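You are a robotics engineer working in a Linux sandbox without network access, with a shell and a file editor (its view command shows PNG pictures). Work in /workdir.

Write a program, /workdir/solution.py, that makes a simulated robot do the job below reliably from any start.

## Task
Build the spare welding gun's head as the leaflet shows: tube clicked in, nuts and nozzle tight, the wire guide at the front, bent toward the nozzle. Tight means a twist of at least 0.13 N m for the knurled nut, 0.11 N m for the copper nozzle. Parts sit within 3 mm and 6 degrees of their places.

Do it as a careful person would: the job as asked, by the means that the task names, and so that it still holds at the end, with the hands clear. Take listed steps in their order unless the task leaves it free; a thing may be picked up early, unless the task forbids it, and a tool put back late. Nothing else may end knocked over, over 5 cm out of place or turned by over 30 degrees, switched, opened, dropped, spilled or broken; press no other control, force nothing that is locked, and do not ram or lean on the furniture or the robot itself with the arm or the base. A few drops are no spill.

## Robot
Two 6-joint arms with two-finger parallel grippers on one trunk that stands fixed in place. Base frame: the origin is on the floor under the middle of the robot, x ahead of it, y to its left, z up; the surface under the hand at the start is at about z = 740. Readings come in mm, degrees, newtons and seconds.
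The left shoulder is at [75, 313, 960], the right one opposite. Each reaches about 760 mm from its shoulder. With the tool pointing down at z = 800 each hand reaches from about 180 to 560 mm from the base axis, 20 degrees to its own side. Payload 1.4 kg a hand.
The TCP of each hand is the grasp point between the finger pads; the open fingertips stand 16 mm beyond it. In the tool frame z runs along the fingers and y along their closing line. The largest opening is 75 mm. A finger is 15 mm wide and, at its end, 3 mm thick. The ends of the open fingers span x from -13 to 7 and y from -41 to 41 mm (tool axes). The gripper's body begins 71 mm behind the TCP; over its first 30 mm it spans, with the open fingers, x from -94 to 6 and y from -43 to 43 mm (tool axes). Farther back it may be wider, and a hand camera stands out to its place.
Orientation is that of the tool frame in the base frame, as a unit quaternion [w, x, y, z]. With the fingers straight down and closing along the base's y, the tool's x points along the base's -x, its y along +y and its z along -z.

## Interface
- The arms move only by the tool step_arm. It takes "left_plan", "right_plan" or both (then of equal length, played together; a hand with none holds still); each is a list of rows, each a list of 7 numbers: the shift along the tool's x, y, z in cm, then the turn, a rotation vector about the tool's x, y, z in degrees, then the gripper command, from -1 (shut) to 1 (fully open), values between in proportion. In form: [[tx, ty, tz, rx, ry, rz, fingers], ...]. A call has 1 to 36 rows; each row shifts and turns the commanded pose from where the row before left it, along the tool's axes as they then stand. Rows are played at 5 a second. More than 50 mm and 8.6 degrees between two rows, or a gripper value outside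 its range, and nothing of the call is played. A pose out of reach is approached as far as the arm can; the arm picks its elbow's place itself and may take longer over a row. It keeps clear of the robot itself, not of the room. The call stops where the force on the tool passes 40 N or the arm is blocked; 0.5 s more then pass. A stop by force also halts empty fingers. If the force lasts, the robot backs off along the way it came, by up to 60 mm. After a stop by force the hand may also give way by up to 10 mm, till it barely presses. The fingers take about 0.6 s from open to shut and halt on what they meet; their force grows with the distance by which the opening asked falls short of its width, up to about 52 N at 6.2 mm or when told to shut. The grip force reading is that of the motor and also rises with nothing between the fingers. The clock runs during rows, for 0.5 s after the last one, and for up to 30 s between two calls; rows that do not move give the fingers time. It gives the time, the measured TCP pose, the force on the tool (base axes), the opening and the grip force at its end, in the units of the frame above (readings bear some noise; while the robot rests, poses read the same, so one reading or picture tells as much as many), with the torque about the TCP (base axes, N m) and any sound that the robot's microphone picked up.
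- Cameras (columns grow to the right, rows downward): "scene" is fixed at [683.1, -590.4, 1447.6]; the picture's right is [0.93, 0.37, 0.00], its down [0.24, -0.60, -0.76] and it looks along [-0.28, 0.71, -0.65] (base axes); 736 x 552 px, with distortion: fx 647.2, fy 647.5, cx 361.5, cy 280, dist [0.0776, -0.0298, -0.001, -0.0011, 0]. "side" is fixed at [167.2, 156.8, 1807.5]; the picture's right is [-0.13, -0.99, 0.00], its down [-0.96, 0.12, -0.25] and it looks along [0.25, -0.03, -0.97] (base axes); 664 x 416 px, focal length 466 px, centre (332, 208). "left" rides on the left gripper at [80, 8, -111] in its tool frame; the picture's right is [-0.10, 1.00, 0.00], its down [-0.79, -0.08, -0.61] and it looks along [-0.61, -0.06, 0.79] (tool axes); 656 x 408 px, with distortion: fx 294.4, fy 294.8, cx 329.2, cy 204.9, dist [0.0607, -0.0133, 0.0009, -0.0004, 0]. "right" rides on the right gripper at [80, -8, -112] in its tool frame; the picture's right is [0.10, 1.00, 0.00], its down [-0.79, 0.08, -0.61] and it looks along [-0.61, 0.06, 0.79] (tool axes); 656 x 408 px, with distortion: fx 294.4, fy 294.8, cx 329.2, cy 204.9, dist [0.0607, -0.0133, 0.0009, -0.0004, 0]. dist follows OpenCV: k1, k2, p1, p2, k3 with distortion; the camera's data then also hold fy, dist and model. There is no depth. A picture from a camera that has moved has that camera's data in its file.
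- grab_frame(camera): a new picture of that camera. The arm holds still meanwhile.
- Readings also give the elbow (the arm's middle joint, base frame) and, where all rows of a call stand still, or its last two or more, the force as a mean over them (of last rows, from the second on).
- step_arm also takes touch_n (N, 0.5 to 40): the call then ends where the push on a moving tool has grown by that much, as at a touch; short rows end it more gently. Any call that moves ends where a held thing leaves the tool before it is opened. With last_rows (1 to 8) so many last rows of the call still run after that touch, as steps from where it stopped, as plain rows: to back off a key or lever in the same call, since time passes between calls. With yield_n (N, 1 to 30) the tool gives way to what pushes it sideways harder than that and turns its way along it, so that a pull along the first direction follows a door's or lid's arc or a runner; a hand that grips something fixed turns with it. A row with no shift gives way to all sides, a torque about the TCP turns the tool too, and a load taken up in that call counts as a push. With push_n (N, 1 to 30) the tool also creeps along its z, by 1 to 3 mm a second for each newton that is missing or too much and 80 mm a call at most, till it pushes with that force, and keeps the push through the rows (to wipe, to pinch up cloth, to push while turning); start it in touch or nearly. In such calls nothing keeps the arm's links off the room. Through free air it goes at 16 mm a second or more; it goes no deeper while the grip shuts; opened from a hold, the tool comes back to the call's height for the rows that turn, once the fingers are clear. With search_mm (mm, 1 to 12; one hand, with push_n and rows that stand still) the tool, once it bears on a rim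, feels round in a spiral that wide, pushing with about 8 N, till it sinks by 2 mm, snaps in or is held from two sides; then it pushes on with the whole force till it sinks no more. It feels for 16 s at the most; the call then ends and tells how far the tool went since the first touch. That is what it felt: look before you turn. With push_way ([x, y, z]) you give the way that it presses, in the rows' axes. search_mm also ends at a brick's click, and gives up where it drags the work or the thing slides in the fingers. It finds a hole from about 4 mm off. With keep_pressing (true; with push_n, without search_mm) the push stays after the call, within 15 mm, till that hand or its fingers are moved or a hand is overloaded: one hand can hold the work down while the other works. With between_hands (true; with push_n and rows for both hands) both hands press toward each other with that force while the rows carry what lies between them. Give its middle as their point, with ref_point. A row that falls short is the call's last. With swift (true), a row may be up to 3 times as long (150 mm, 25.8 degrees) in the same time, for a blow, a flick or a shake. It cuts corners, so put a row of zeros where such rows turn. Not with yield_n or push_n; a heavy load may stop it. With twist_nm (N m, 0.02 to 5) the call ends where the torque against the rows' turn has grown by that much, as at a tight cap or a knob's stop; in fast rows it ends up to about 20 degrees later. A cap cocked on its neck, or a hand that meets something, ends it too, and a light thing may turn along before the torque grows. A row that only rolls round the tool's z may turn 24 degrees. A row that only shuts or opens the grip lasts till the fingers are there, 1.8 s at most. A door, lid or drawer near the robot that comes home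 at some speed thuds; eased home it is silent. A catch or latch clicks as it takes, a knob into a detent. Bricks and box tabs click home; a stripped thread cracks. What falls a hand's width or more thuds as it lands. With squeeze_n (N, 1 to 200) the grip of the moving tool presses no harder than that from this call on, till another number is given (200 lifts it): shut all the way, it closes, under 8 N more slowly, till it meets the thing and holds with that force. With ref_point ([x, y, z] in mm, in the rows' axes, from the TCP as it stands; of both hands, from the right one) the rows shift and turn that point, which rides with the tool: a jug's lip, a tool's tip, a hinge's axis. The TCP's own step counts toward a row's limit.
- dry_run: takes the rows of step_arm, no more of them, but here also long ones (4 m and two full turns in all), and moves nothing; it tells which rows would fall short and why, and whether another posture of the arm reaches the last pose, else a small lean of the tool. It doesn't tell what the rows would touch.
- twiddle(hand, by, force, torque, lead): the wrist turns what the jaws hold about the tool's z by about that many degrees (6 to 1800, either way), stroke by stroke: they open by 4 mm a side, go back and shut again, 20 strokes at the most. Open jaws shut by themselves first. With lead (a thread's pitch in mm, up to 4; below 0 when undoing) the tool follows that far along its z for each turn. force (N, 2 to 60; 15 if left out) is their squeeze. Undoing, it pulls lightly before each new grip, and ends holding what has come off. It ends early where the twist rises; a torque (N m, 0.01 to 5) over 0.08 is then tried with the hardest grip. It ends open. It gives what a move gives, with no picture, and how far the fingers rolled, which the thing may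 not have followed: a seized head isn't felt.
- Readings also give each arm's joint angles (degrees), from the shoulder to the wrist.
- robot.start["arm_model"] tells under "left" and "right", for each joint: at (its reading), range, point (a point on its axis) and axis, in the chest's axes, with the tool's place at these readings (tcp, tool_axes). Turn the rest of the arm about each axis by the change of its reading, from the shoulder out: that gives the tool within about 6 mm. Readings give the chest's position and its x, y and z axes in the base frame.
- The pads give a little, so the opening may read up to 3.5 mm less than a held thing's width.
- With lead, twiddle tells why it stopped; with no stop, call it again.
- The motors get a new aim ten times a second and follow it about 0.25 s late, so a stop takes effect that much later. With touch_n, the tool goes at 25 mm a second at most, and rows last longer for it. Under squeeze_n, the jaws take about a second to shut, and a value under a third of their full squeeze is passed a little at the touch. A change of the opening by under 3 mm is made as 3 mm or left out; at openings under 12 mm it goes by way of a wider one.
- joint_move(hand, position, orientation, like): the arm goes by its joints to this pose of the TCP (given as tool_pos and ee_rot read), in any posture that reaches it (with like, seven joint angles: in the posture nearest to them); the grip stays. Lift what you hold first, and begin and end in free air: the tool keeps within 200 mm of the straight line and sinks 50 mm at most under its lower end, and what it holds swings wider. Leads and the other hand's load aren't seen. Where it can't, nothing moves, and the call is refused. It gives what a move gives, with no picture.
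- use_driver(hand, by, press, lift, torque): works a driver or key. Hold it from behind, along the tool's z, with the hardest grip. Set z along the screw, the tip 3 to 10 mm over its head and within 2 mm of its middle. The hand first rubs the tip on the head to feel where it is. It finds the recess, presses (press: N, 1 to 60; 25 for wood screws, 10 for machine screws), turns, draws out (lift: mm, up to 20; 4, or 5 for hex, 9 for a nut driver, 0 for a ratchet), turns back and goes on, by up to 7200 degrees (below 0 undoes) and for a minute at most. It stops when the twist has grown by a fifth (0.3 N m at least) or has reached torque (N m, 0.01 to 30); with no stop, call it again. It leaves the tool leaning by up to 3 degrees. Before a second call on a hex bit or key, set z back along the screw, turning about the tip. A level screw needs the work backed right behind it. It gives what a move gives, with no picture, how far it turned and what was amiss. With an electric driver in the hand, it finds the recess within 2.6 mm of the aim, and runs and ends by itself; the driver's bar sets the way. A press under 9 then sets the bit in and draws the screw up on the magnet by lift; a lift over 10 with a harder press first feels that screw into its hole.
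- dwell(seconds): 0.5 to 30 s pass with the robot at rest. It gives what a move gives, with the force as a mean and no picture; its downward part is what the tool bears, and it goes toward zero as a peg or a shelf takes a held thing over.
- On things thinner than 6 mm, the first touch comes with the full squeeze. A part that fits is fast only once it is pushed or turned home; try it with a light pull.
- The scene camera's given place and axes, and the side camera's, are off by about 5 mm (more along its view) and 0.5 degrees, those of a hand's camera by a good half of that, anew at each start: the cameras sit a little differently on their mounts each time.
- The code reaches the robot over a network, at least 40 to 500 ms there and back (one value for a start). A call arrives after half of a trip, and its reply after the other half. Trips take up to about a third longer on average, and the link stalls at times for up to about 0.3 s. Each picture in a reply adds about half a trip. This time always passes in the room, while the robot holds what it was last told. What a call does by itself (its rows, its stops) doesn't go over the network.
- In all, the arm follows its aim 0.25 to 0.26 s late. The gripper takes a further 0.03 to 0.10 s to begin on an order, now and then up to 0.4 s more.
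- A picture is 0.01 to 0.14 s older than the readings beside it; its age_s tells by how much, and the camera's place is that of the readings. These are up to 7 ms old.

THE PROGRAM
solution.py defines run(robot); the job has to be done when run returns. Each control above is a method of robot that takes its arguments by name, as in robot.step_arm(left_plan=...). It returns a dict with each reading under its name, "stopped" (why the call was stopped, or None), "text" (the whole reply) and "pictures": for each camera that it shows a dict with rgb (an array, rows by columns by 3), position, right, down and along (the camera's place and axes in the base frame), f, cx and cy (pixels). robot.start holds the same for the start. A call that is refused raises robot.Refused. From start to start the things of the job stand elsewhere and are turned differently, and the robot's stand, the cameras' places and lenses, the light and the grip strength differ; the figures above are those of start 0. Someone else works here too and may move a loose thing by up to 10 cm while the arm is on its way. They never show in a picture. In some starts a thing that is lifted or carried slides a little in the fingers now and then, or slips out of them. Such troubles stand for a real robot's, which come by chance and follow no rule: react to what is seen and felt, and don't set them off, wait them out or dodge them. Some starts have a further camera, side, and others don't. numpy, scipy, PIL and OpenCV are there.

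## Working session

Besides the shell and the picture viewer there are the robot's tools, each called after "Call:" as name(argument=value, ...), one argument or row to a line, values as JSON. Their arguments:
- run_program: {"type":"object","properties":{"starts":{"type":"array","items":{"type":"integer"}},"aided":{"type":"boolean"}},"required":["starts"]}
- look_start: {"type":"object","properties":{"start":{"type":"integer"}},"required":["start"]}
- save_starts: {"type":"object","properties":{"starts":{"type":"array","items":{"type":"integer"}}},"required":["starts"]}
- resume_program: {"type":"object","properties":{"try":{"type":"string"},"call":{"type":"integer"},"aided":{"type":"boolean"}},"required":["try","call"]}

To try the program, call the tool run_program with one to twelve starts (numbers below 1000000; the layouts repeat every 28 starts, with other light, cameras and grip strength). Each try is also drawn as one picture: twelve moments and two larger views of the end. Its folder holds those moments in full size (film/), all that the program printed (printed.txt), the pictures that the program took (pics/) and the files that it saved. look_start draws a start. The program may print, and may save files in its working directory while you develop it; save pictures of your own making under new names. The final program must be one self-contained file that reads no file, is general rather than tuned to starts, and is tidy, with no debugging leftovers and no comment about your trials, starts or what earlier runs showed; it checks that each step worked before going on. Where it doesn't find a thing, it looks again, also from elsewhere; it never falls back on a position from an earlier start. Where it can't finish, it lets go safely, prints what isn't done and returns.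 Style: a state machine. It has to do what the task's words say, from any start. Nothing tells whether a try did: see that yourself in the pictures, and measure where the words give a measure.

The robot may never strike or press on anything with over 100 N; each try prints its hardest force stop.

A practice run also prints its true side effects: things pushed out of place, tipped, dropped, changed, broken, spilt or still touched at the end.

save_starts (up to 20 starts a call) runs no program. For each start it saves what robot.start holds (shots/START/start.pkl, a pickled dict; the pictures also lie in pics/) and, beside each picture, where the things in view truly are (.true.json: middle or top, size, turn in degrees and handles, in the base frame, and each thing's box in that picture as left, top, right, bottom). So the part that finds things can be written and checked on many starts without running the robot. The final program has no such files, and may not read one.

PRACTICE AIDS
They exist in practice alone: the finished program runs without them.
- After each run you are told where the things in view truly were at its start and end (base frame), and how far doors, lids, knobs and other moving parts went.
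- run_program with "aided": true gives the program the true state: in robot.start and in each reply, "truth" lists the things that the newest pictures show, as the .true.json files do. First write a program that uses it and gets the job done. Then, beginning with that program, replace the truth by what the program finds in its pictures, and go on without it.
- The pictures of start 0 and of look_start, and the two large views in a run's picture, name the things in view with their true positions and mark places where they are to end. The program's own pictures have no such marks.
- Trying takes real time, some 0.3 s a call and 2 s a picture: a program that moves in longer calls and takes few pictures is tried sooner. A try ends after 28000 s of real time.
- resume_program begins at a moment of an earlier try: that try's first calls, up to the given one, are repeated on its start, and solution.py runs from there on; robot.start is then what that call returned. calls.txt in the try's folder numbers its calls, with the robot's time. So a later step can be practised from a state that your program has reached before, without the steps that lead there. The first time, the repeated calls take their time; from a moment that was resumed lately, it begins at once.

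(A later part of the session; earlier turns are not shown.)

Call:
run_program(
  starts=[65,66,68,69,70,71,72,73,74,75,85,88],
)

```text
start 65: the program ran to its end; ended at 1841 s after 1007 calls; force stops 0; side effects: none; picture: runs/050_start65/film.png
truly, at the start (base frame, mm): collimator lens middle [442.0, 306.0, 746.0], turned -104.0 degrees; focus lens middle [327.0, -54.0, 746.0], turned 52.0 degrees; seal frame middle [502.0, 104.0, 744.0], turned -160.0 degrees; cover glass middle [316.0, 125.0, 746.0], turned -42.0 degrees; front plate middle [339.0, 247.0, 752.0], turned 53.0 degrees; guide arm middle [412.0, -457.0, 746.0], turned 104.0 degrees; wire guide middle [561.0, -332.0, 800.0], turned -90.0 degrees; knurled nut middle [393.0, -43.0, 750.0], turned -77.0 degrees; knurled nut middle [426.0, -163.0, 750.0], turned 62.0 degrees; scale tube middle [483.0, -332.0, 783.0], turned -90.0 degrees; copper nozzle middle [373.0, -228.0, 758.0], turned -89.0 degrees
truly, at the end (base frame, mm): collimator lens middle [498.0, -83.0, 828.0], turned 91.0 degrees; focus lens middle [498.0, -82.0, 840.0], turned -90.0 degrees; seal frame middle [498.0, -82.0, 850.0], turned -90.0 degrees; cover glass middle [498.0, -82.0, 861.0], turned -90.0 degrees; front plate middle [498.0, -82.0, 879.0], turned 90.0 degrees; guide arm middle [483.0, -83.0, 885.0], turned -91.0 degrees; wire guide middle [450.0, -95.0, 787.0], turned -88.0 degrees; knurled nut middle [498.0, -108.0, 894.0], turned 16.0 degrees; knurled nut middle [498.0, -56.0, 894.0], turned 23.0 degrees; scale tube middle [498.0, -82.0, 909.0], turned 96.0 degrees; copper nozzle middle [498.0, -82.0, 958.0], turned -5.0 degrees
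[146] Trouble in approach: the seal frame is not where it was.
dropped scale tube [ 72. -11. 180.]
[302] Trouble in fit: the scale tube slipped out of the fingers.
[432] Trouble in fit: the scale tube does not go on.
dropped wire guide [ 19. -68. 241.]
[536] Trouble in fit: the wire guide slipped out of the fingers.
[545] Trouble in check: the wire guide does not sit in its place.
[620] Trouble in find: the wire guide was not found.
[709] Trouble in find: the wire guide was not found.
[739] Trouble in approach: the wire guide is not where it was.
[767] Trouble in approach: the wire guide is not where it was.
[846] Trouble in find: the wire guide was not found.
[919] Trouble in find: the wire guide was not found.
[1006] Trouble in find: the wire guide was not found.
end: calls 1007 t=1840.8 real=3661 todo 1

start 66: the program ran to its end; ended at 2278 s after 1056 calls; force stops 0; side effects: none; picture: runs/050_start66/film.png
truly, at the start (base frame, mm): collimator lens middle [516.0, 269.0, 746.0], turned 110.0 degrees; focus lens middle [384.0, 312.0, 746.0], turned -18.0 degrees; seal frame middle [625.0, 103.0, 744.0], turned 173.0 degrees; cover glass middle [621.0, 2.0, 746.0], turned -44.0 degrees; front plate middle [343.0, 154.0, 752.0], turned 16.0 degrees; guide arm middle [673.0, -136.0, 746.0], turned 69.0 degrees; wire guide middle [561.0, -232.0, 800.0], turned -90.0 degrees; knurled nut middle [475.0, 122.0, 750.0], turned -111.0 degrees; knurled nut middle [386.0, 37.0, 750.0], turned 8.0 degrees; scale tube middle [483.0, -232.0, 783.0], turned -90.0 degrees; copper nozzle middle [343.0, -119.0, 749.0], turned 83.0 degrees
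truly, at the end (base frame, mm): collimator lens middle [498.0, 17.0, 828.0], turned 91.0 degrees; focus lens middle [498.0, 17.0, 840.0], turned 90.0 degrees; seal frame middle [498.0, 18.0, 850.0], turned 90.0 degrees; cover glass middle [498.0, 17.0, 861.0], turned -90.0 degrees; front plate middle [498.0, 18.0, 879.0], turned 90.0 degrees; guide arm middle [483.0, 17.0, 885.0], turned 90.0 degrees; wire guide middle [457.0, 1.0, 790.0], turned -91.0 degrees; knurled nut middle [498.0, -8.0, 894.0], turned 19.0 degrees; knurled nut middle [498.0, 44.0, 894.0], turned -106.0 degrees; scale tube middle [498.0, 18.0, 909.0], turned 45.0 degrees; copper nozzle middle [498.0, 18.0, 958.0], turned -170.0 degrees; blue work t-shirt middle [496.0, -609.0, 777.0], its own corners (two of the hem, then the upper outer ends) [[397.0, -649.0, 742.0], [490.0, -575.0, 743.0], [405.0, -495.0, 741.0], [448.0, -665.0, 741.0]], the middle of its top edge [603.0, -506.0, 742.0], 14% lying open
dropped knurled nut [-11. -15. 206.]
[239] Trouble in fit: the knurled nut slipped out of the fingers.
[322] Trouble in fit: the knurled nut has missed its thread.
dropped scale tube [ 94.   4. 160.]
[344] Trouble in fit: the scale tube slipped out of the fingers.
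[483] Trouble in fit: the scale tube does not go on.
dropped guide arm [-25. -50. 268.]
[565] Trouble in fit: the guide arm slipped out of the fingers.
dropped wire guide [ 25. -64. 238.]
[672] Trouble in fit: the wire guide slipped out of the fingers.
[681] Trouble in check: the wire guide does not sit in its place.
[754] Trouble in find: the wire guide was not found.
[817] Trouble in plan: neither hand can take the wire guide.
[820] Trouble in nudge: neither hand can push the wire guide.
[823] Trouble in plan: neither hand can take the wire guide.
[913] Trouble in find: the wire guide was not found.
[978] Trouble in find: the wire guide was not found.
[1055] Trouble in find: the wire guide was not found.
end: calls 1056 t=2277.7 real=4016 todo 1

start 68: the program ran to its end; ended at 1767 s after 912 calls; force stops 0; side effects: none; picture: runs/050_start68/film.png
truly, at the start (base frame, mm): collimator lens middle [577.0, 136.0, 746.0], turned -144.0 degrees; focus lens middle [387.0, 244.0, 746.0], turned -97.0 degrees; seal frame middle [702.0, 242.0, 744.0], turned -140.0 degrees; cover glass middle [408.0, 331.0, 746.0], turned -174.0 degrees; front plate middle [472.0, 177.0, 752.0], turned 67.0 degrees; guide arm middle [338.0, -54.0, 746.0], turned 13.0 degrees; wire guide middle [561.0, -232.0, 800.0], turned -90.0 degrees; knurled nut middle [408.0, 62.0, 750.0], turned 138.0 degrees; knurled nut middle [320.0, 43.0, 750.0], turned 22.0 degrees; scale tube middle [483.0, -232.0, 783.0], turned -90.0 degrees; copper nozzle middle [391.0, -286.0, 749.0], turned 175.0 degrees
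truly, at the end (base frame, mm): collimator lens middle [498.0, 17.0, 828.0], turned 90.0 degrees; focus lens middle [498.0, 18.0, 840.0], turned -90.0 degrees; seal frame middle [498.0, 17.0, 850.0], turned 90.0 degrees; cover glass middle [498.0, 18.0, 861.0], turned 90.0 degrees; front plate middle [498.0, 18.0, 879.0], turned -90.0 degrees; guide arm middle [481.0, 17.0, 885.0], turned -90.0 degrees; wire guide middle [469.0, 17.0, 925.0], turned -90.0 degrees; knurled nut middle [498.0, -8.0, 894.0], turned 22.0 degrees; knurled nut middle [498.0, 44.0, 894.0], turned 51.0 degrees; scale tube middle [497.0, 18.0, 909.0], turned 156.0 degrees; copper nozzle middle [497.0, 18.0, 958.0], turned -139.0 degrees; blue work t-shirt middle [496.0, -609.0, 777.0], its own corners (two of the hem, then the upper outer ends) [[397.0, -649.0, 742.0], [490.0, -575.0, 743.0], [405.0, -495.0, 741.0], [448.0, -665.0, 741.0]], the middle of its top edge [603.0, -506.0, 742.0], 14% lying open
[72] Trouble in take: the focus lens slipped out of the fingers.
dropped seal frame [-44.  36. 181.]
[121] Trouble in fit: the seal frame slipped out of the fingers.
dropped scale tube [152. -14. 134.]
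[284] Trouble in fit: the scale tube slipped out of the fingers.
dropped guide arm [ 31. -55. 222.]
[340] Trouble in fit: the guide arm slipped out of the fingers.
dropped wire guide [ 25. -62. 242.]
[442] Trouble in fit: the wire guide slipped out of the fingers.
[451] Trouble in check: the wire guide does not sit in its place.
[534] Trouble in find: the wire guide was not found.
[572] Trouble in approach: the wire guide is not where it was.
[634] Trouble in take: the wire guide is not between the fingers.
[743] Trouble in find: the wire guide was not found.
[814] Trouble in find: the wire guide was not found.
[871] Trouble in fit: no clear way for the right arm.
end: calls 912 t=1767.3 real=3280 todo 0

start 69: the program ran to its end; ended at 609 s after 278 calls; force stops 0; side effects: none; picture: runs/050_start69/film.png
truly, at the start (base frame, mm): collimator lens middle [627.0, 89.0, 746.0], turned -2.0 degrees; focus lens middle [485.0, 181.0, 746.0], turned -35.0 degrees; seal frame middle [629.0, -122.0, 744.0], turned -62.0 degrees; cover glass middle [442.0, 296.0, 746.0], turned -54.0 degrees; front plate middle [374.0, 396.0, 752.0], turned 105.0 degrees; guide arm middle [439.0, -304.0, 746.0], turned -33.0 degrees; wire guide middle [561.0, -232.0, 800.0], turned -90.0 degrees; knurled nut middle [312.0, 48.0, 750.0], turned -92.0 degrees; knurled nut middle [349.0, -3.0, 750.0], turned 141.0 degrees; scale tube middle [483.0, -232.0, 783.0], turned -90.0 degrees; copper nozzle middle [420.0, -180.0, 758.0], turned -112.0 degrees; blue work t-shirt middle [496.0, -608.0, 777.0], its own corners (two of the hem, then the upper outer ends) [[398.0, -648.0, 742.0], [491.0, -575.0, 743.0], [405.0, -495.0, 741.0], [448.0, -665.0, 741.0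]], the middle of its top edge [603.0, -506.0, 742.0], 14% lying open
truly, at the end (base frame, mm): collimator lens middle [498.0, 18.0, 828.0], turned -90.0 degrees; focus lens middle [498.0, 18.0, 840.0], turned -90.0 degrees; seal frame middle [498.0, 18.0, 850.0], turned 90.0 degrees; cover glass middle [498.0, 18.0, 861.0], turned 90.0 degrees; front plate middle [498.0, 18.0, 879.0], turned -90.0 degrees; guide arm middle [439.0, -304.0, 746.0], turned -33.0 degrees; wire guide middle [561.0, -232.0, 800.0], turned -90.0 degrees; knurled nut middle [351.0, 179.0, 750.0], turned -70.0 degrees; knurled nut middle [498.0, 44.0, 894.0], turned -173.0 degrees; scale tube middle [483.0, -232.0, 783.0], turned -90.0 degrees; copper nozzle middle [420.0, -180.0, 758.0], turned -112.0 degrees; blue work t-shirt middle [496.0, -608.0, 777.0], its own corners (two of the hem, then the upper outer ends) [[398.0, -648.0, 742.0], [491.0, -575.0, 743.0], [405.0, -495.0, 741.0], [448.0, -665.0, 741.0]], the middle of its top edge [603.0, -506.0, 742.0], 14% lying open
dropped knurled nut [ 27. -27. 200.]
[215] Trouble in fit: the knurled nut slipped out of the fingers.
[225] Trouble in check: the knurled nut does not sit in its place.
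[257] Trouble in approach: the right arm did not get to its goal.
[262] Trouble in approach: the right arm did not get to its goal.
[265] Trouble in approach: no clear way for the right arm.
[268] Trouble in approach: no clear way for the right arm.
[271] Trouble in approach: no clear way for the right arm.
[274] Trouble in approach: no clear way for the right arm.
[277] Trouble in approach: no clear way for the right arm.
end: calls 278 t=609.1 real=1229 todo 5

start 70: the program ran to its end; ended at 878 s after 446 calls; force stops 0; side effects: none; picture: runs/050_start70/film.png
truly, at the start (base frame, mm): collimator lens middle [397.0, -111.0, 746.0], turned -1.0 degrees; focus lens middle [591.0, 60.0, 746.0], turned -155.0 degrees; seal frame middle [619.0, -79.0, 744.0], turned 155.0 degrees; cover glass middle [485.0, 61.0, 746.0], turned -47.0 degrees; front plate middle [525.0, 230.0, 752.0], turned 168.0 degrees; guide arm middle [439.0, -186.0, 746.0], turned -116.0 degrees; wire guide middle [561.0, -332.0, 800.0], turned -90.0 degrees; knurled nut middle [373.0, 48.0, 750.0], turned 120.0 degrees; knurled nut middle [347.0, -61.0, 750.0], turned -91.0 degrees; scale tube middle [483.0, -332.0, 783.0], turned -90.0 degrees; copper nozzle middle [410.0, -246.0, 758.0], turned -96.0 degrees
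truly, at the end (base frame, mm): collimator lens middle [498.0, -82.0, 828.0], turned 90.0 degrees; focus lens middle [498.0, -82.0, 840.0], turned -90.0 degrees; seal frame middle [498.0, -82.0, 850.0], turned -90.0 degrees; cover glass middle [498.0, -82.0, 861.0], turned 90.0 degrees; front plate middle [498.0, -82.0, 879.0], turned 90.0 degrees; guide arm middle [481.0, -83.0, 885.0], turned -90.0 degrees; wire guide middle [468.0, -83.0, 925.0], turned -90.0 degrees; knurled nut middle [498.0, -108.0, 894.0], turned 168.0 degrees; knurled nut middle [498.0, -56.0, 894.0], turned 3.0 degrees; scale tube middle [498.0, -82.0, 909.0], turned 31.0 degrees; copper nozzle middle [498.0, -82.0, 958.0], turned -135.0 degrees
[91] Trouble in approach: the seal frame is not where it was.
dropped copper nozzle [ 73. -44. 170.]
[321] Trouble in fit: the copper nozzle slipped out of the fingers.
[330] Trouble in approach: no clear way for the right arm.
[362] Trouble in fit: the copper nozzle cannot be brought over its place.
dropped wire guide [142.  28. 130.]
[382] Trouble in fit: the wire guide slipped out of the fingers.
end: calls 446 t=878.1 real=1845 todo 0

start 71: the program ran to its end; ended at 1667 s after 897 calls; force stops 0; side effects: none; picture: runs/050_start71/film.png
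truly, at the start (base frame, mm): collimator lens middle [614.0, 137.0, 746.0], turned 175.0 degrees; focus lens middle [416.0, 412.0, 746.0], turned 67.0 degrees; seal frame middle [393.0, 197.0, 744.0], turned -130.0 degrees; cover glass middle [518.0, 264.0, 746.0], turned 67.0 degrees; front plate middle [574.0, -5.0, 752.0], turned -36.0 degrees; guide arm middle [448.0, -243.0, 746.0], turned 145.0 degrees; wire guide middle [561.0, -132.0, 800.0], turned -90.0 degrees; knurled nut middle [305.0, 71.0, 750.0], turned -107.0 degrees; knurled nut middle [347.0, -4.0, 750.0], turned -134.0 degrees; scale tube middle [483.0, -132.0, 783.0], turned -90.0 degrees; copper nozzle middle [346.0, -96.0, 758.0], turned -64.0 degrees; blue work t-shirt middle [496.0, -509.0, 777.0], its own corners (two of the hem, then the upper outer ends) [[397.0, -549.0, 742.0], [490.0, -475.0, 743.0], [405.0, -395.0, 741.0], [448.0, -565.0, 741.0]], the middle of its top edge [603.0, -406.0, 742.0], 14% lying open
truly, at the end (base frame, mm): collimator lens middle [498.0, 117.0, 828.0], turned 90.0 degrees; focus lens middle [498.0, 117.0, 840.0], turned 90.0 degrees; seal frame middle [498.0, 118.0, 850.0], turned -91.0 degrees; cover glass middle [498.0, 118.0, 861.0], turned 89.0 degrees; front plate middle [498.0, 118.0, 879.0], turned -91.0 degrees; guide arm middle [482.0, 118.0, 885.0], turned -91.0 degrees; wire guide middle [528.0, 26.0, 746.0], turned -62.0 degrees; knurled nut middle [498.0, 92.0, 894.0], turned -54.0 degrees; knurled nut middle [498.0, 144.0, 894.0], turned -102.0 degrees; scale tube middle [498.0, 118.0, 909.0], turned -47.0 degrees; copper nozzle middle [498.0, 118.0, 958.0], turned -51.0 degrees; blue work t-shirt middle [496.0, -509.0, 777.0],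 its own corners (two of the hem, then the upper outer ends) [[397.0, -549.0, 742.0], [490.0, -475.0, 743.0], [405.0, -395.0, 741.0], [448.0, -565.0, 741.0]], the middle of its top edge [603.0, -406.0, 742.0], 14% lying open
dropped collimator lens [-22. 107. 130.]
[42] Trouble in fit: the collimator lens slipped out of the fingers.
dropped scale tube [250. -17.  69.]
[254] Trouble in fit: the scale tube slipped out of the fingers.
[269] Trouble in approach: the scale tube is not where it was.
dropped copper nozzle [154. -75. 102.]
[374] Trouble in fit: the copper nozzle slipped out of the fingers.
dropped wire guide [118.  29. 159.]
[424] Trouble in fit: the wire guide slipped out of the fingers.
[498] Trouble in find: the wire guide was not found.
[555] Trouble in find: the wire guide was not found.
[609] Trouble in set_down: the wire guide slipped out of the fingers.
[678] Trouble in find: the wire guide was not found.
[729] Trouble in find: the wire guide was not found.
[780] Trouble in find: the wire guide was not found.
[839] Trouble in find: the wire guide was not found.
[896] Trouble in find: the wire guide was not found.
end: calls 897 t=1667.4 real=3001 todo 1

start 72: the program ran to its end; ended at 805 s after 471 calls; force stops 0; side effects: none; picture: runs/050_start72/film.png
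truly, at the start (base frame, mm): collimator lens middle [540.0, 148.0, 746.0], turned 160.0 degrees; focus lens middle [493.0, 237.0, 746.0], turned 151.0 degrees; seal frame middle [325.0, 253.0, 744.0], turned 64.0 degrees; cover glass middle [401.0, 136.0, 746.0], turned -12.0 degrees; front plate middle [360.0, -31.0, 752.0], turned 171.0 degrees; guide arm middle [440.0, -350.0, 746.0], turned 51.0 degrees; wire guide middle [561.0, -232.0, 800.0], turned -90.0 degrees; knurled nut middle [336.0, 51.0, 750.0], turned 67.0 degrees; knurled nut middle [427.0, -196.0, 750.0], turned 155.0 degrees; scale tube middle [483.0, -232.0, 783.0], turned -90.0 degrees; copper nozzle middle [374.0, -176.0, 758.0], turned -120.0 degrees; blue work t-shirt middle [496.0, -609.0, 777.0], its own corners (two of the hem, then the upper outer ends) [[397.0, -649.0, 742.0], [490.0, -575.0, 743.0], [405.0, -495.0, 741.0], [448.0, -665.0, 741.0]], the middle of its top edge [603.0, -506.0, 742.0], 14% lying open
truly, at the end (base frame, mm): collimator lens middle [498.0, 17.0, 828.0], turned 90.0 degrees; focus lens middle [498.0, 17.0, 840.0], turned 90.0 degrees; seal frame middle [498.0, 17.0, 850.0], turned -90.0 degrees; cover glass middle [498.0, 18.0, 861.0], turned -90.0 degrees; front plate middle [498.0, 18.0, 879.0], turned 90.0 degrees; guide arm middle [482.0, 17.0, 885.0], turned -90.0 degrees; wire guide middle [468.0, 17.0, 924.0], turned -91.0 degrees; knurled nut middle [498.0, -8.0, 894.0], turned 14.0 degrees; knurled nut middle [498.0, 44.0, 894.0], turned -90.0 degrees; scale tube middle [498.0, 18.0, 909.0], turned -26.0 degrees; copper nozzle middle [498.0, 18.0, 958.0], turned -94.0 degrees; blue work t-shirt middle [496.0, -609.0, 777.0], its own corners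 (two of the hem, then the upper outer ends) [[397.0, -649.0, 742.0], [490.0, -575.0, 743.0], [405.0, -495.0, 741.0], [448.0, -665.0, 741.0]], the middle of its top edge [603.0, -506.0, 742.0], 14% lying open
dropped scale tube [251. -18.  75.]
[242] Trouble in fit: the scale tube slipped out of the fingers.
dropped wire guide [180.  44. 102.]
[368] Trouble in fit: the wire guide slipped out of the fingers.
[437] Trouble in check: the wire guide does not sit in its place.
end: calls 471 t=804.8 real=1918 todo 0

start 73: the program ran to its end; ended at 1249 s after 671 calls; force stops 7, the hardest at 42 N; side effects: gh guide is still touched; picture: runs/050_start73/film.png
truly, at the start (base frame, mm): collimator lens middle [424.0, -97.0, 746.0], turned 105.0 degrees; focus lens middle [623.0, 40.0, 746.0], turned 54.0 degrees; seal frame middle [327.0, 156.0, 744.0], turned 59.0 degrees; cover glass middle [469.0, 132.0, 746.0], turned 88.0 degrees; front plate middle [431.0, 228.0, 752.0], turned 115.0 degrees; guide arm middle [568.0, -97.0, 746.0], turned 140.0 degrees; wire guide middle [561.0, -232.0, 800.0], turned -90.0 degrees; knurled nut middle [411.0, -17.0, 750.0], turned -75.0 degrees; knurled nut middle [301.0, -17.0, 750.0], turned -64.0 degrees; scale tube middle [483.0, -232.0, 783.0], turned -90.0 degrees; copper nozzle middle [396.0, -178.0, 749.0], turned 178.0 degrees; blue work t-shirt middle [496.0, -609.0, 777.0], its own corners (two of the hem, then the upper outer ends) [[397.0, -649.0, 742.0], [490.0, -575.0, 743.0], [405.0, -495.0, 741.0], [448.0, -665.0, 741.0]], the middle of its top edge [603.0, -506.0, 742.0], 14% lying open
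truly, at the end (base frame, mm): collimator lens middle [498.0, 17.0, 828.0], turned 91.0 degrees; focus lens middle [498.0, 17.0, 840.0], turned 90.0 degrees; seal frame middle [498.0, 18.0, 850.0], turned -90.0 degrees; cover glass middle [498.0, 18.0, 861.0], turned 90.0 degrees; front plate middle [498.0, 18.0, 879.0], turned 89.0 degrees; guide arm middle [483.0, 17.0, 885.0], turned -90.0 degrees; wire guide middle [514.0, -123.0, 759.0], turned -169.0 degrees; knurled nut middle [498.0, -8.0, 894.0], turned 16.0 degrees; knurled nut middle [498.0, 44.0, 894.0], turned -14.0 degrees; scale tube middle [498.0, 18.0, 909.0], turned -152.0 degrees; copper nozzle middle [498.0, 18.0, 958.0], turned -149.0 degrees; gun leaflet middle [798.0, 85.0, 873.0], turned -92.0 degrees
dropped seal frame [ 14. -29. 240.]
[103] Trouble in fit: the seal frame slipped out of the fingers.
[113] Trouble in check: the seal frame does not sit in its place.
[236] Trouble in approach: the knurled nut is not where it was.
[262] Trouble in take: something is in the way of the right hand.
[288] Trouble in take: something is in the way of the right hand.
[329] Trouble in fit: the knurled nut has missed its thread.
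dropped scale tube [216.  -5.  72.]
[349] Trouble in fit: the scale tube slipped out of the fingers.
[394] Trouble in fit: the scale tube cannot be brought over its place.
dropped wire guide [125.  20. 147.]
[517] Trouble in fit: the wire guide slipped out of the fingers.
[542] Trouble in approach: the wire guide is not where it was.
[574] Trouble in take: the wire guide is not between the fingers.
[610] Trouble in set_down: the wire guide slipped out of the fingers.
[647] Trouble in set_down: the right arm did not get to its goal.
[652] Trouble in set_down: the right arm did not get to its goal.
[657] Trouble in set_down: the right arm did not get to its goal.
[662] Trouble in set_down: the right arm did not get to its goal.
[667] Trouble in set_down: the right arm did not get to its goal.
Trouble: the right arm did not get to its goal.
Trouble: the right arm did not get to its goal.
end: calls 671 t=1248.6 real=2540 todo 1

start 74: the program ran to its end; ended at 1163 s after 610 calls; force stops 1, the hardest at 43 N; side effects: none; picture: runs/050_start74/film.png
truly, at the start (base frame, mm): collimator lens middle [623.0, 127.0, 746.0], turned 80.0 degrees; focus lens middle [630.0, 343.0, 746.0], turned -160.0 degrees; seal frame middle [319.0, 156.0, 744.0], turned 25.0 degrees; cover glass middle [469.0, 174.0, 746.0], turned 94.0 degrees; front plate middle [436.0, 328.0, 752.0], turned -5.0 degrees; guide arm middle [554.0, -96.0, 746.0], turned 34.0 degrees; wire guide middle [561.0, -232.0, 800.0], turned -90.0 degrees; knurled nut middle [407.0, -51.0, 750.0], turned -70.0 degrees; knurled nut middle [352.0, -31.0, 750.0], turned -17.0 degrees; scale tube middle [483.0, -232.0, 783.0], turned -90.0 degrees; copper nozzle middle [445.0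, -144.0, 758.0], turned -51.0 degrees; blue work t-shirt middle [496.0, -608.0, 777.0], its own corners (two of the hem, then the upper outer ends) [[398.0, -648.0, 742.0], [491.0, -575.0, 743.0], [405.0, -495.0, 741.0], [448.0, -665.0, 741.0]], the middle of its top edge [603.0, -506.0, 742.0], 14% lying open
truly, at the end (base frame, mm): collimator lens middle [498.0, 18.0, 828.0], turned 90.0 degrees; focus lens middle [498.0, 18.0, 840.0], turned 90.0 degrees; seal frame middle [498.0, 18.0, 850.0], turned -90.0 degrees; cover glass middle [498.0, 18.0, 861.0], turned 90.0 degrees; front plate middle [498.0, 18.0, 879.0], turned -90.0 degrees; guide arm middle [481.0, 18.0, 885.0], turned -90.0 degrees; wire guide middle [469.0, 17.0, 925.0], turned -92.0 degrees; knurled nut middle [498.0, -8.0, 894.0], turned -104.0 degrees; knurled nut middle [498.0, 44.0, 894.0], turned -141.0 degrees; scale tube middle [497.0, 18.0, 909.0], turned 13.0 degrees; copper nozzle middle [497.0, 18.0, 958.0], turned -64.0 degrees; blue work t-shirt middle [496.0, -608.0, 777.0], its own corners (two of the hem, then the upper outer ends) [[398.0, -648.0, 742.0], [491.0, -575.0, 743.0], [405.0, -495.0, 741.0], [448.0, -665.0, 741.0]], the middle of its top edge [603.0, -506.0, 742.0], 14% lying open
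[28] Trouble in approach: the collimator lens is not where it was.
[168] Trouble in take: the front plate slipped out of the fingers.
dropped front plate [-147.   13.  153.]
[191] Trouble in fit: the front plate slipped out of the fingers.
dropped knurled nut [ 10. -65. 156.]
[244] Trouble in fit: the knurled nut slipped out of the fingers.
dropped guide arm [  81. -114.   86.]
[381] Trouble in fit: the guide arm slipped out of the fingers.
dropped wire guide [ 37. -64. 250.]
[460] Trouble in fit: the wire guide slipped out of the fingers.
[566] Trouble in check: the wire guide does not sit in its place.
end: calls 610 t=1163.1 real=2346 todo 0

start 75: the program ran to its end; ended at 1698 s after 952 calls; force stops 0; side effects: gh tube on the floor; picture: runs/050_start75/film.png
truly, at the start (base frame, mm): collimator lens middle [464.0, 269.0, 746.0], turned 138.0 degrees; focus lens middle [400.0, 164.0, 746.0], turned -91.0 degrees; seal frame middle [552.0, -133.0, 744.0], turned 64.0 degrees; cover glass middle [601.0, 164.0, 746.0], turned -33.0 degrees; front plate middle [303.0, 247.0, 752.0], turned -62.0 degrees; guide arm middle [402.0, -106.0, 746.0], turned -83.0 degrees; wire guide middle [561.0, -232.0, 800.0], turned -90.0 degrees; knurled nut middle [340.0, 147.0, 750.0], turned 0.0 degrees; knurled nut middle [405.0, -58.0, 750.0], turned -57.0 degrees; scale tube middle [483.0, -232.0, 783.0], turned -90.0 degrees; copper nozzle middle [417.0, -254.0, 758.0], turned -112.0 degrees; blue work t-shirt middle [496.0, -609.0, 777.0], its own corners (two of the hem, then the upper outer ends) [[397.0, -649.0, 742.0], [490.0, -575.0, 743.0], [405.0, -495.0, 741.0], [448.0, -665.0, 741.0]], the middle of its top edge [603.0, -506.0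, 742.0], 14% lying open
truly, at the end (base frame, mm): collimator lens middle [498.0, 18.0, 828.0], turned 90.0 degrees; focus lens middle [498.0, 17.0, 840.0], turned -90.0 degrees; seal frame middle [498.0, 17.0, 850.0], turned 90.0 degrees; cover glass middle [498.0, 18.0, 861.0], turned -90.0 degrees; front plate middle [498.0, 18.0, 879.0], turned -90.0 degrees; guide arm middle [402.0, -106.0, 746.0], turned -83.0 degrees; wire guide middle [561.0, -232.0, 800.0], turned -90.0 degrees; knurled nut middle [498.0, -8.0, 894.0], turned -9.0 degrees; knurled nut middle [498.0, 44.0, 894.0], turned -10.0 degrees; scale tube middle [252.0, -101.0, 8.0], turned -27.0 degrees; copper nozzle middle [417.0, -254.0, 758.0], turned -112.0 degrees; blue work t-shirt middle [496.0, -609.0, 777.0], its own corners (two of the hem, then the upper outer ends) [[397.0, -649.0, 742.0], [490.0, -575.0, 743.0], [405.0, -495.0, 741.0], [448.0, -665.0, 741.0]], the middle of its top edge [603.0, -506.0, 742.0], 14% lying open
[184] Trouble in approach: the knurled nut is not where it was.
dropped knurled nut [-38. -63. 170.]
[234] Trouble in fit: the knurled nut slipped out of the fingers.
dropped scale tube [150. -12. 136.]
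[302] Trouble in fit: the scale tube slipped out of the fingers.
[384] Trouble in find: the scale tube was not found.
[471] Trouble in find: the scale tube was not found.
[571] Trouble in find: the scale tube was not found.
[636] Trouble in find: the scale tube was not found.
[719] Trouble in find: the scale tube was not found.
[801] Trouble in find: the scale tube was not found.
[876] Trouble in find: the scale tube was not found.
[951] Trouble in find: the scale tube was not found.
end: calls 952 t=1697.9 real=2883 todo 4

start 85: the program ran to its end; ended at 369 s after 233 calls; force stops 0; side effects: none; picture: runs/050_start85/film.png
truly, at the start (base frame, mm): collimator lens middle [435.0, 195.0, 746.0], turned -94.0 degrees; focus lens middle [666.0, -38.0, 746.0], turned 112.0 degrees; seal frame middle [532.0, 402.0, 744.0], turned -131.0 degrees; cover glass middle [629.0, 257.0, 746.0], turned 87.0 degrees; front plate middle [543.0, 229.0, 752.0], turned -6.0 degrees; guide arm middle [512.0, -112.0, 746.0], turned -154.0 degrees; wire guide middle [611.0, -232.0, 800.0], turned -90.0 degrees; knurled nut middle [450.0, 61.0, 750.0], turned -111.0 degrees; knurled nut middle [446.0, -146.0, 750.0], turned -128.0 degrees; scale tube middle [533.0, -232.0, 783.0], turned -90.0 degrees; copper nozzle middle [409.0, -197.0, 758.0], turned -119.0 degrees; blue work t-shirt middle [546.0, -609.0, 777.0], its own corners (two of the hem, then the upper outer ends) [[447.0, -649.0, 742.0], [540.0, -575.0, 743.0], [455.0, -495.0, 741.0], [498.0, -665.0, 741.0]], the middle of its top edge [653.0, -506.0, 742.0], 14% lying open
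truly, at the end (base frame, mm): collimator lens middle [548.0, 17.0, 828.0], turned -90.0 degrees; focus lens middle [548.0, 17.0, 840.0], turned 90.0 degrees; seal frame middle [746.0, 100.0, 744.0], turned 3.0 degrees; cover glass middle [629.0, 257.0, 746.0], turned 87.0 degrees; front plate middle [543.0, 229.0, 752.0], turned -6.0 degrees; guide arm middle [512.0, -112.0, 746.0], turned -154.0 degrees; wire guide middle [611.0, -232.0, 800.0], turned -90.0 degrees; knurled nut middle [450.0, 61.0, 750.0], turned -111.0 degrees; knurled nut middle [446.0, -146.0, 750.0], turned -128.0 degrees; scale tube middle [533.0, -232.0, 783.0], turned -90.0 degrees; copper nozzle middle [409.0, -197.0, 758.0], turned -119.0 degrees; blue work t-shirt middle [546.0, -609.0, 777.0], its own corners (two of the hem, then the upper outer ends) [[447.0, -649.0, 742.0], [540.0, -575.0, 743.0], [455.0, -495.0, 741.0], [498.0, -665.0, 741.0]], the middle of its top edge [653.0, -506.0, 742.0], 14% lying open
[38] Trouble in set_down: the collimator lens slipped out of the fingers.
[180] Trouble in check: the seal frame does not sit in its place.
[199] Trouble in plan: neither hand can take the seal frame.
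[202] Trouble in nudge: neither hand can push the seal frame.
[205] Trouble in plan: neither hand can take the seal frame.
[214] Trouble in plan: neither hand can take the seal frame.
[217] Trouble in nudge: neither hand can push the seal frame.
[220] Trouble in plan: neither hand can take the seal frame.
[229] Trouble in plan: neither hand can take the seal frame.
[232] Trouble in nudge: neither hand can push the seal frame.
end: calls 233 t=369.0 real=689 todo 9

start 88: the program ran to its end; ended at 1308 s after 608 calls; force stops 0; side effects: gh front is still touched; picture: runs/050_start88/film.png
truly, at the start (base frame, mm): collimator lens middle [347.0, 443.0, 746.0], turned 79.0 degrees; focus lens middle [199.0, 435.0, 746.0], turned -129.0 degrees; seal frame middle [490.0, 395.0, 744.0], turned 157.0 degrees; cover glass middle [195.0, 580.0, 746.0], turned 153.0 degrees; front plate middle [576.0, 309.0, 752.0], turned 152.0 degrees; guide arm middle [439.0, 125.0, 746.0], turned 139.0 degrees; wire guide middle [632.0, 162.0, 800.0], turned -45.0 degrees; knurled nut middle [230.0, 296.0, 750.0], turned -50.0 degrees; knurled nut middle [321.0, 257.0, 750.0], turned 81.0 degrees; scale tube middle [576.0, 107.0, 783.0], turned -45.0 degrees; copper nozzle middle [579.0, 29.0, 758.0], turned -36.0 degrees; gun leaflet middle [625.0, 516.0, 873.0], turned -47.0 degrees
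truly, at the end (base frame, mm): collimator lens middle [411.0, 294.0, 828.0], turned -45.0 degrees; focus lens middle [411.0, 294.0, 840.0], turned 135.0 degrees; seal frame middle [410.0, 294.0, 850.0], turned 135.0 degrees; cover glass middle [411.0, 294.0, 861.0], turned -45.0 degrees; front plate middle [331.0, 396.0, 1036.0], turned -72.0 degrees; guide arm middle [439.0, 125.0, 746.0], turned 139.0 degrees; wire guide middle [632.0, 162.0, 800.0], turned -45.0 degrees; knurled nut middle [230.0, 296.0, 750.0], turned -50.0 degrees; knurled nut middle [321.0, 257.0, 750.0], turned 81.0 degrees; scale tube middle [576.0, 107.0, 783.0], turned -45.0 degrees; copper nozzle middle [579.0, 29.0, 758.0], turned -36.0 degrees; gun leaflet middle [625.0, 516.0, 873.0], turned -47.0 degrees
dropped collimator lens [-130.   52.   52.]
[39] Trouble in fit: the collimator lens slipped out of the fingers.
[61] Trouble in take: the collimator lens slipped out of the fingers.
[72] Trouble in approach: the collimator lens is not where it was.
[199] Trouble in fit: the front plate slipped out of the fingers.
[236] Trouble in take: the front plate is not between the fingers.
[283] Trouble in find: the front plate was not found.
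[346] Trouble in find: the front plate was not found.
[393] Trouble in find: the front plate was not found.
[450] Trouble in find: the front plate was not found.
[515] Trouble in find: the front plate was not found.
[560] Trouble in find: the front plate was not found.
[607] Trouble in find: the front plate was not found.
end: calls 608 t=1307.6 real=2556 todo 7
```

```bash
cd /workdir; wc -l src/*; ls dev; cat dev/mk.sh; ls runs | tail -15
```

```text
   162 src/a_geometry.py
   334 src/b_shapes.py
   165 src/c_vision.py
   314 src/d_world.py
   272 src/e_motion.py
   267 src/f_parts.py
   217 src/g_looking.py
   254 src/h_hands.py
   239 src/i_job.py
  2224 total
a1.py
a2.py
a3.py
a9.py
acc.py
b2.py
b3.py
base.py
bl.py
c1.py
c2.py
c3.py
c4.py
c5.py
c6.py
c7.py
d1.py
devtail.py
drop.py
e1.py
e2.py
e3.py
e9.py
ed.py
el.py
f1.py
f2.py
fr1.py
fr2.py
full.py
g1.py
g2.py
g3.py
g4.py
g5.py
g6.py
g7.py
geo.py
h1.py
h2.py
k1.py
k2.py
k3.py
k4.py
kinfit.py
kp.py
l1.py
l2.py
l3.py
ld.py
ledge.py
lf.py
lg.py
lib.py
m1.py
m2.py
m3.py
mc.py
mk.sh
mock.py
n1.py
n2.py
n3.py
n4.py
n5.py
n6.py
noscrew.py
p1.py
p2.py
p3.py
pl.py
pl2.py
plan.py
q1.py
q2.py
q3.py
q4.py
q5.py
q6.py
rob.py
s1.py
short.py
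show.py
st.py
st1.py
sumr.py
t1.py
t2.py
t3.py
v1.py
vis0.py
vp.py
w1.py
w2.py
w3.py
w4.py
x1.py
x2.py
x3.py
x4.py
x5.py
x6.py
x7.py
y1.py
y2.py
y3.py
y4.py
y5.py
y6.py
z1.py
z10.py
z2.py
z3.py
z4.py
z5.py
z6.py
z7.py
z8.py
z9.py
#!/bin/bash
# mk.sh [tail.py]: solution.py = src/*.py + devtail + tail
cd /workdir; cat src/*.py ${1:+dev/devtail.py dev/$1} > solution.py; python -c "import ast;ast.parse(open('solution.py').read())" && wc -l solution.py
049_start63
049_start64
049_start67
050_start65
050_start66
050_start68
050_start69
050_start70
050_start71
050_start72
050_start73
050_start74
050_start75
050_start85
050_start88
```

```bash
cd /workdir; cat src/i_job.py
```

```text
# ---------------------------------------------------------------------------------------------
# The state machine
# ---------------------------------------------------------------------------------------------

MOST_TROUBLES = 12


class Job:
    """Each state is a method that does one step and gives the next state."""

    def __init__(self, robot):
        self.room = Room(robot)
        self.lookout = Lookout(self.room)
        self.todo = list(self.lookout.parts)
        self.arm = self.move = self.last = self.failed = None
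        self.troubles, self.confirmed = 0, False

    @property
    def part(self):
        return self.todo[0]

    def run(self, state):
        while state:
            try:
                self.last, state = state, state()
            except Trouble as trouble:
                print(f"Trouble: {trouble}.")
                self.failed, self.troubles = state, self.troubles + 1
                state = self.recover if self.troubles <= MOST_TROUBLES else self.give_up

    def survey(self):
        for arm in self.room.arms[::-1]:
            self.lookout.survey(arm)
        return self.next_part

    def next_part(self):
        self.troubles = 0
        return self.plan if self.todo else self.finish

    def find(self):
        last = self.part.pose
        self.lookout.seek(self.part)
        self.confirmed = norm((self.part.pose - last)[:3, 3]) < 10
        return self.plan

    def plan(self):
        if not self.part.known:
            return self.find
        stops = table_stops(self.room, self.part, self.lookout.ground, self.part.rests[:3])
        if self.part.kind == "wire":
            stops += list(self.lookout.block.pose @ shift(*TUBE_IN_BLOCK) @ turn(2, np.arange(0, 360, 20)))
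        self.move = next_move(self.room, self.part, stops)
        self.arm = self.move.arm
        return self.approach

    def approach(self):
        """Goes near the part and makes sure that it is still there, unless a second look has just confirmed that."""
        move, arm, part = self.move, self.arm, self.part
        planned, confirmed, self.confirmed = part.pose, self.confirmed, False
        arm.opening = move.opening
        arm.travel(arm.joints(backed_off(planned @ move.approach, move.in_upward)))
        view = self.room.view(arm)
        expected = view.showing(part) >= 25
        if part not in self.lookout.refresh(view) and expected:
            if not confirmed:
                part.known = False
                raise Trouble(f"the {part.name} is not where it was")
            self.lookout.put(part, planned, 2, 3)
        return self.take

    def nudge(self):
        """Shifts a part that neither hand can take where it lies."""
        self.arm, start, end = best_push(self.room, self.part, self.troubles)
        arm = self.arm
        arm.opening = 0.0
        arm.travel(arm.joints(backed_off(start, True)))
        self.lookout.measure_head(self.room.view(arm))
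        arm.glide(backed_off(start, True, 10), pace=8)
        arm.settle(start, 3, 1.5, 3)
        arm.glide(end, pace=5, gain=0)
        arm.glide(backed_off(arm.tool, True), gain=0)
        return self.find

    def take(self):
        move, arm, part = self.move, self.arm, self.part
        arm.advance(part.pose @ move.approach, move.in_upward, np.clip((move.opening - move.width) / 6, 0.6, 2),
                    lambda: self.lookout.glance(arm, part) @ move.approach)
        off = untwist(inverse(part.pose @ move.approach) @ arm.tool) * [1, 0, 1, 0, 1, 0]
        arm.shut(30 if part.kind == "plate" else 200)
        if abs(arm.gap - move.width + 1.5) > 3.5 or arm.gap < 0.5:
            raise Trouble(f"the {part.name} is not between the fingers")
        lift = max(move.lift, part.over_head * (part.goal[2, 3] + part.rise + 5 - part.pose[2, 3])) + 12
        arm.take_on(part, move.grasp @ twist(off))
        lifted = shift(z=lift) @ arm.tool
        arm.glide(lifted)
        arm.settle(lifted, 8, 6, 2)
        return self.fit if move.stop is None else self.set_down if move.to_table else self.stand_up

    def let_go(self, opening, upward):
        arm = self.arm
        arm.unload()
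        arm.opening = opening
        arm.glide(backed_off(arm.tool, upward))

    def set_down(self):
        """Leaves the part on the table, to be taken anew."""
        arm, part = self.arm, self.part
        stop = self.move.goal if self.move.to_table else resting_place(self.room, arm, self.lookout.ground)

        def at(height):
            return shift(z=height) @ stop @ inverse(part.node.pose)

        arm.travel(arm.joints(at(30)))
        self.lookout.sight(arm)
        for height in (14, 6, -1):
            arm.glide(at(height), pace=5, gain=0.8)
        arm.settle(at(0), 5, 1.5, 1)
        self.let_go(self.move.release, self.move.out_upward or not self.move.to_table)
        self.lookout.put(part, stop, 3, 4)
        return self.plan

    def stand_up(self):
        """Leaves the wire guide in the block, where it can be taken by any of its sides."""
        fitting = Fitting(self.lookout, self.move)
        self.arm.travel(self.arm.joints(fitting.at(self.part.rise + 20)))
        fitting.enter(self.part.rise, 5.5, 1.6)
        fitting.lower(0)
        self.let_go(self.move.release, self.move.out_upward)
        self.lookout.put(self.part, self.move.goal, 2, 5)
        return self.plan

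    def fit(self):
        fitting = Fitting(self.lookout, self.move)
        self.arm.travel(self.arm.joints(fitting.at(self.part.rise + 20)))
        self.lookout.sight(self.arm)
        if not fitting.feasible():
            return self.set_down
        fitting.run()
        return self.release

    def release(self):
        self.part.fast = self.part.kind not in TIGHT
        self.let_go(self.move.release, self.move.out_upward)
        return self.check

    def screw(self):
        screwing = Screwing(self.room, self.part)
        arm = self.arm = screwing.arm
        arm.opening = screwing.opening
        arm.travel(arm.joints(backed_off(screwing.at(screwing.arc), screwing.upward)))

        def look():
            self.lookout.measure_head(self.room.view(arm))
            return screwing.at(screwing.arc)

        arm.advance(look(), screwing.upward, 2, look)
        screwing.run()
        self.part.fast = True
        arm.opening = screwing.opening
        arm.glide(backed_off(arm.tool, screwing.upward))
        return self.check

    def check(self):
        """Sees whether the part sits in its place, or ready to be screwed down."""
        part, last = self.part, None
        loose_thread = part.kind in TIGHT and not part.fast
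        for off in self.lookout.inspect(self.arm, part):
            if norm(off[:2]) < 2.5 and norm(off[3:] * [1, 1, 0.3]) < 4.5 and off[2] < (part.rise if loose_thread else 2.5):
                break
            last = part.pose
        else:
            part.known, part.fast = last is not None, part.loose_fit
            if part.known:
                self.lookout.put(part, last, 1, 2)
            raise Trouble(f"the {part.name} does not sit in its place")
        if loose_thread:
            return self.screw
        if not part.fast:
            raise Trouble(f"the {part.name} is not fast")
        self.room.belief.reset(part.node, part.goal, variances(0.4, 0.4, 0.3, 0.3, 0.3, 1.0))
        part.fitted = True
        print(f"The {part.name} is in its place.")
        self.todo.pop(0)
        return self.next_part

    def recover(self):
        """Frees the hand and goes on from what is still true."""
        arm = self.arm
        if arm is None:
            return self.survey
        arm.resync()
        arm.still(3)
        if not arm.load and arm.gap > 1.5:
            arm.opening = min(max(arm.gap + 10, arm.opening), FULL_GAP)
        part, before = self.part, arm.tool
        mouth = part.goal[2, 3] + part.rise
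        rise = mouth + 15 - part.pose[2, 3] if arm.load and part.over_head else 30
        arm.glide(shift(z=max(rise, 10)) @ before, pace=8, gain=0)
        if arm.load and self.failed == self.fit and part.over_head and part.pose[2, 3] < mouth:
            arm.glide(before, pace=8, gain=0)
            return self.release
        if arm.load and self.failed == self.fit and self.troubles % 2:
            return self.fit
        if self.failed in (self.take, self.fit, self.stand_up):
            part.grasps.avoid(self.move.index)
        if arm.load:
            return self.set_down
        if self.failed == self.take:
            part.known &= part.over_head
        if part.over_head:
            return self.plan if self.failed == self.check else self.check
        if self.failed == self.plan:
            return self.nudge if self.last == self.find else self.find
        return self.plan

    def give_up(self):
        for part in self.todo:
            print(f"Not done: {part.name}.")
        try:
            if self.arm and self.arm.load:
                self.set_down()
        except Trouble as trouble:
            print(f"Trouble: {trouble}.")
        return self.finish

    def finish(self):
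        for arm in self.room.arms:
            try:
                arm.park()
            except Trouble as trouble:
                print(f"Trouble: {trouble}.")
        return None


def run(robot):
    job = Job(robot)
    job.run(job.survey)
```

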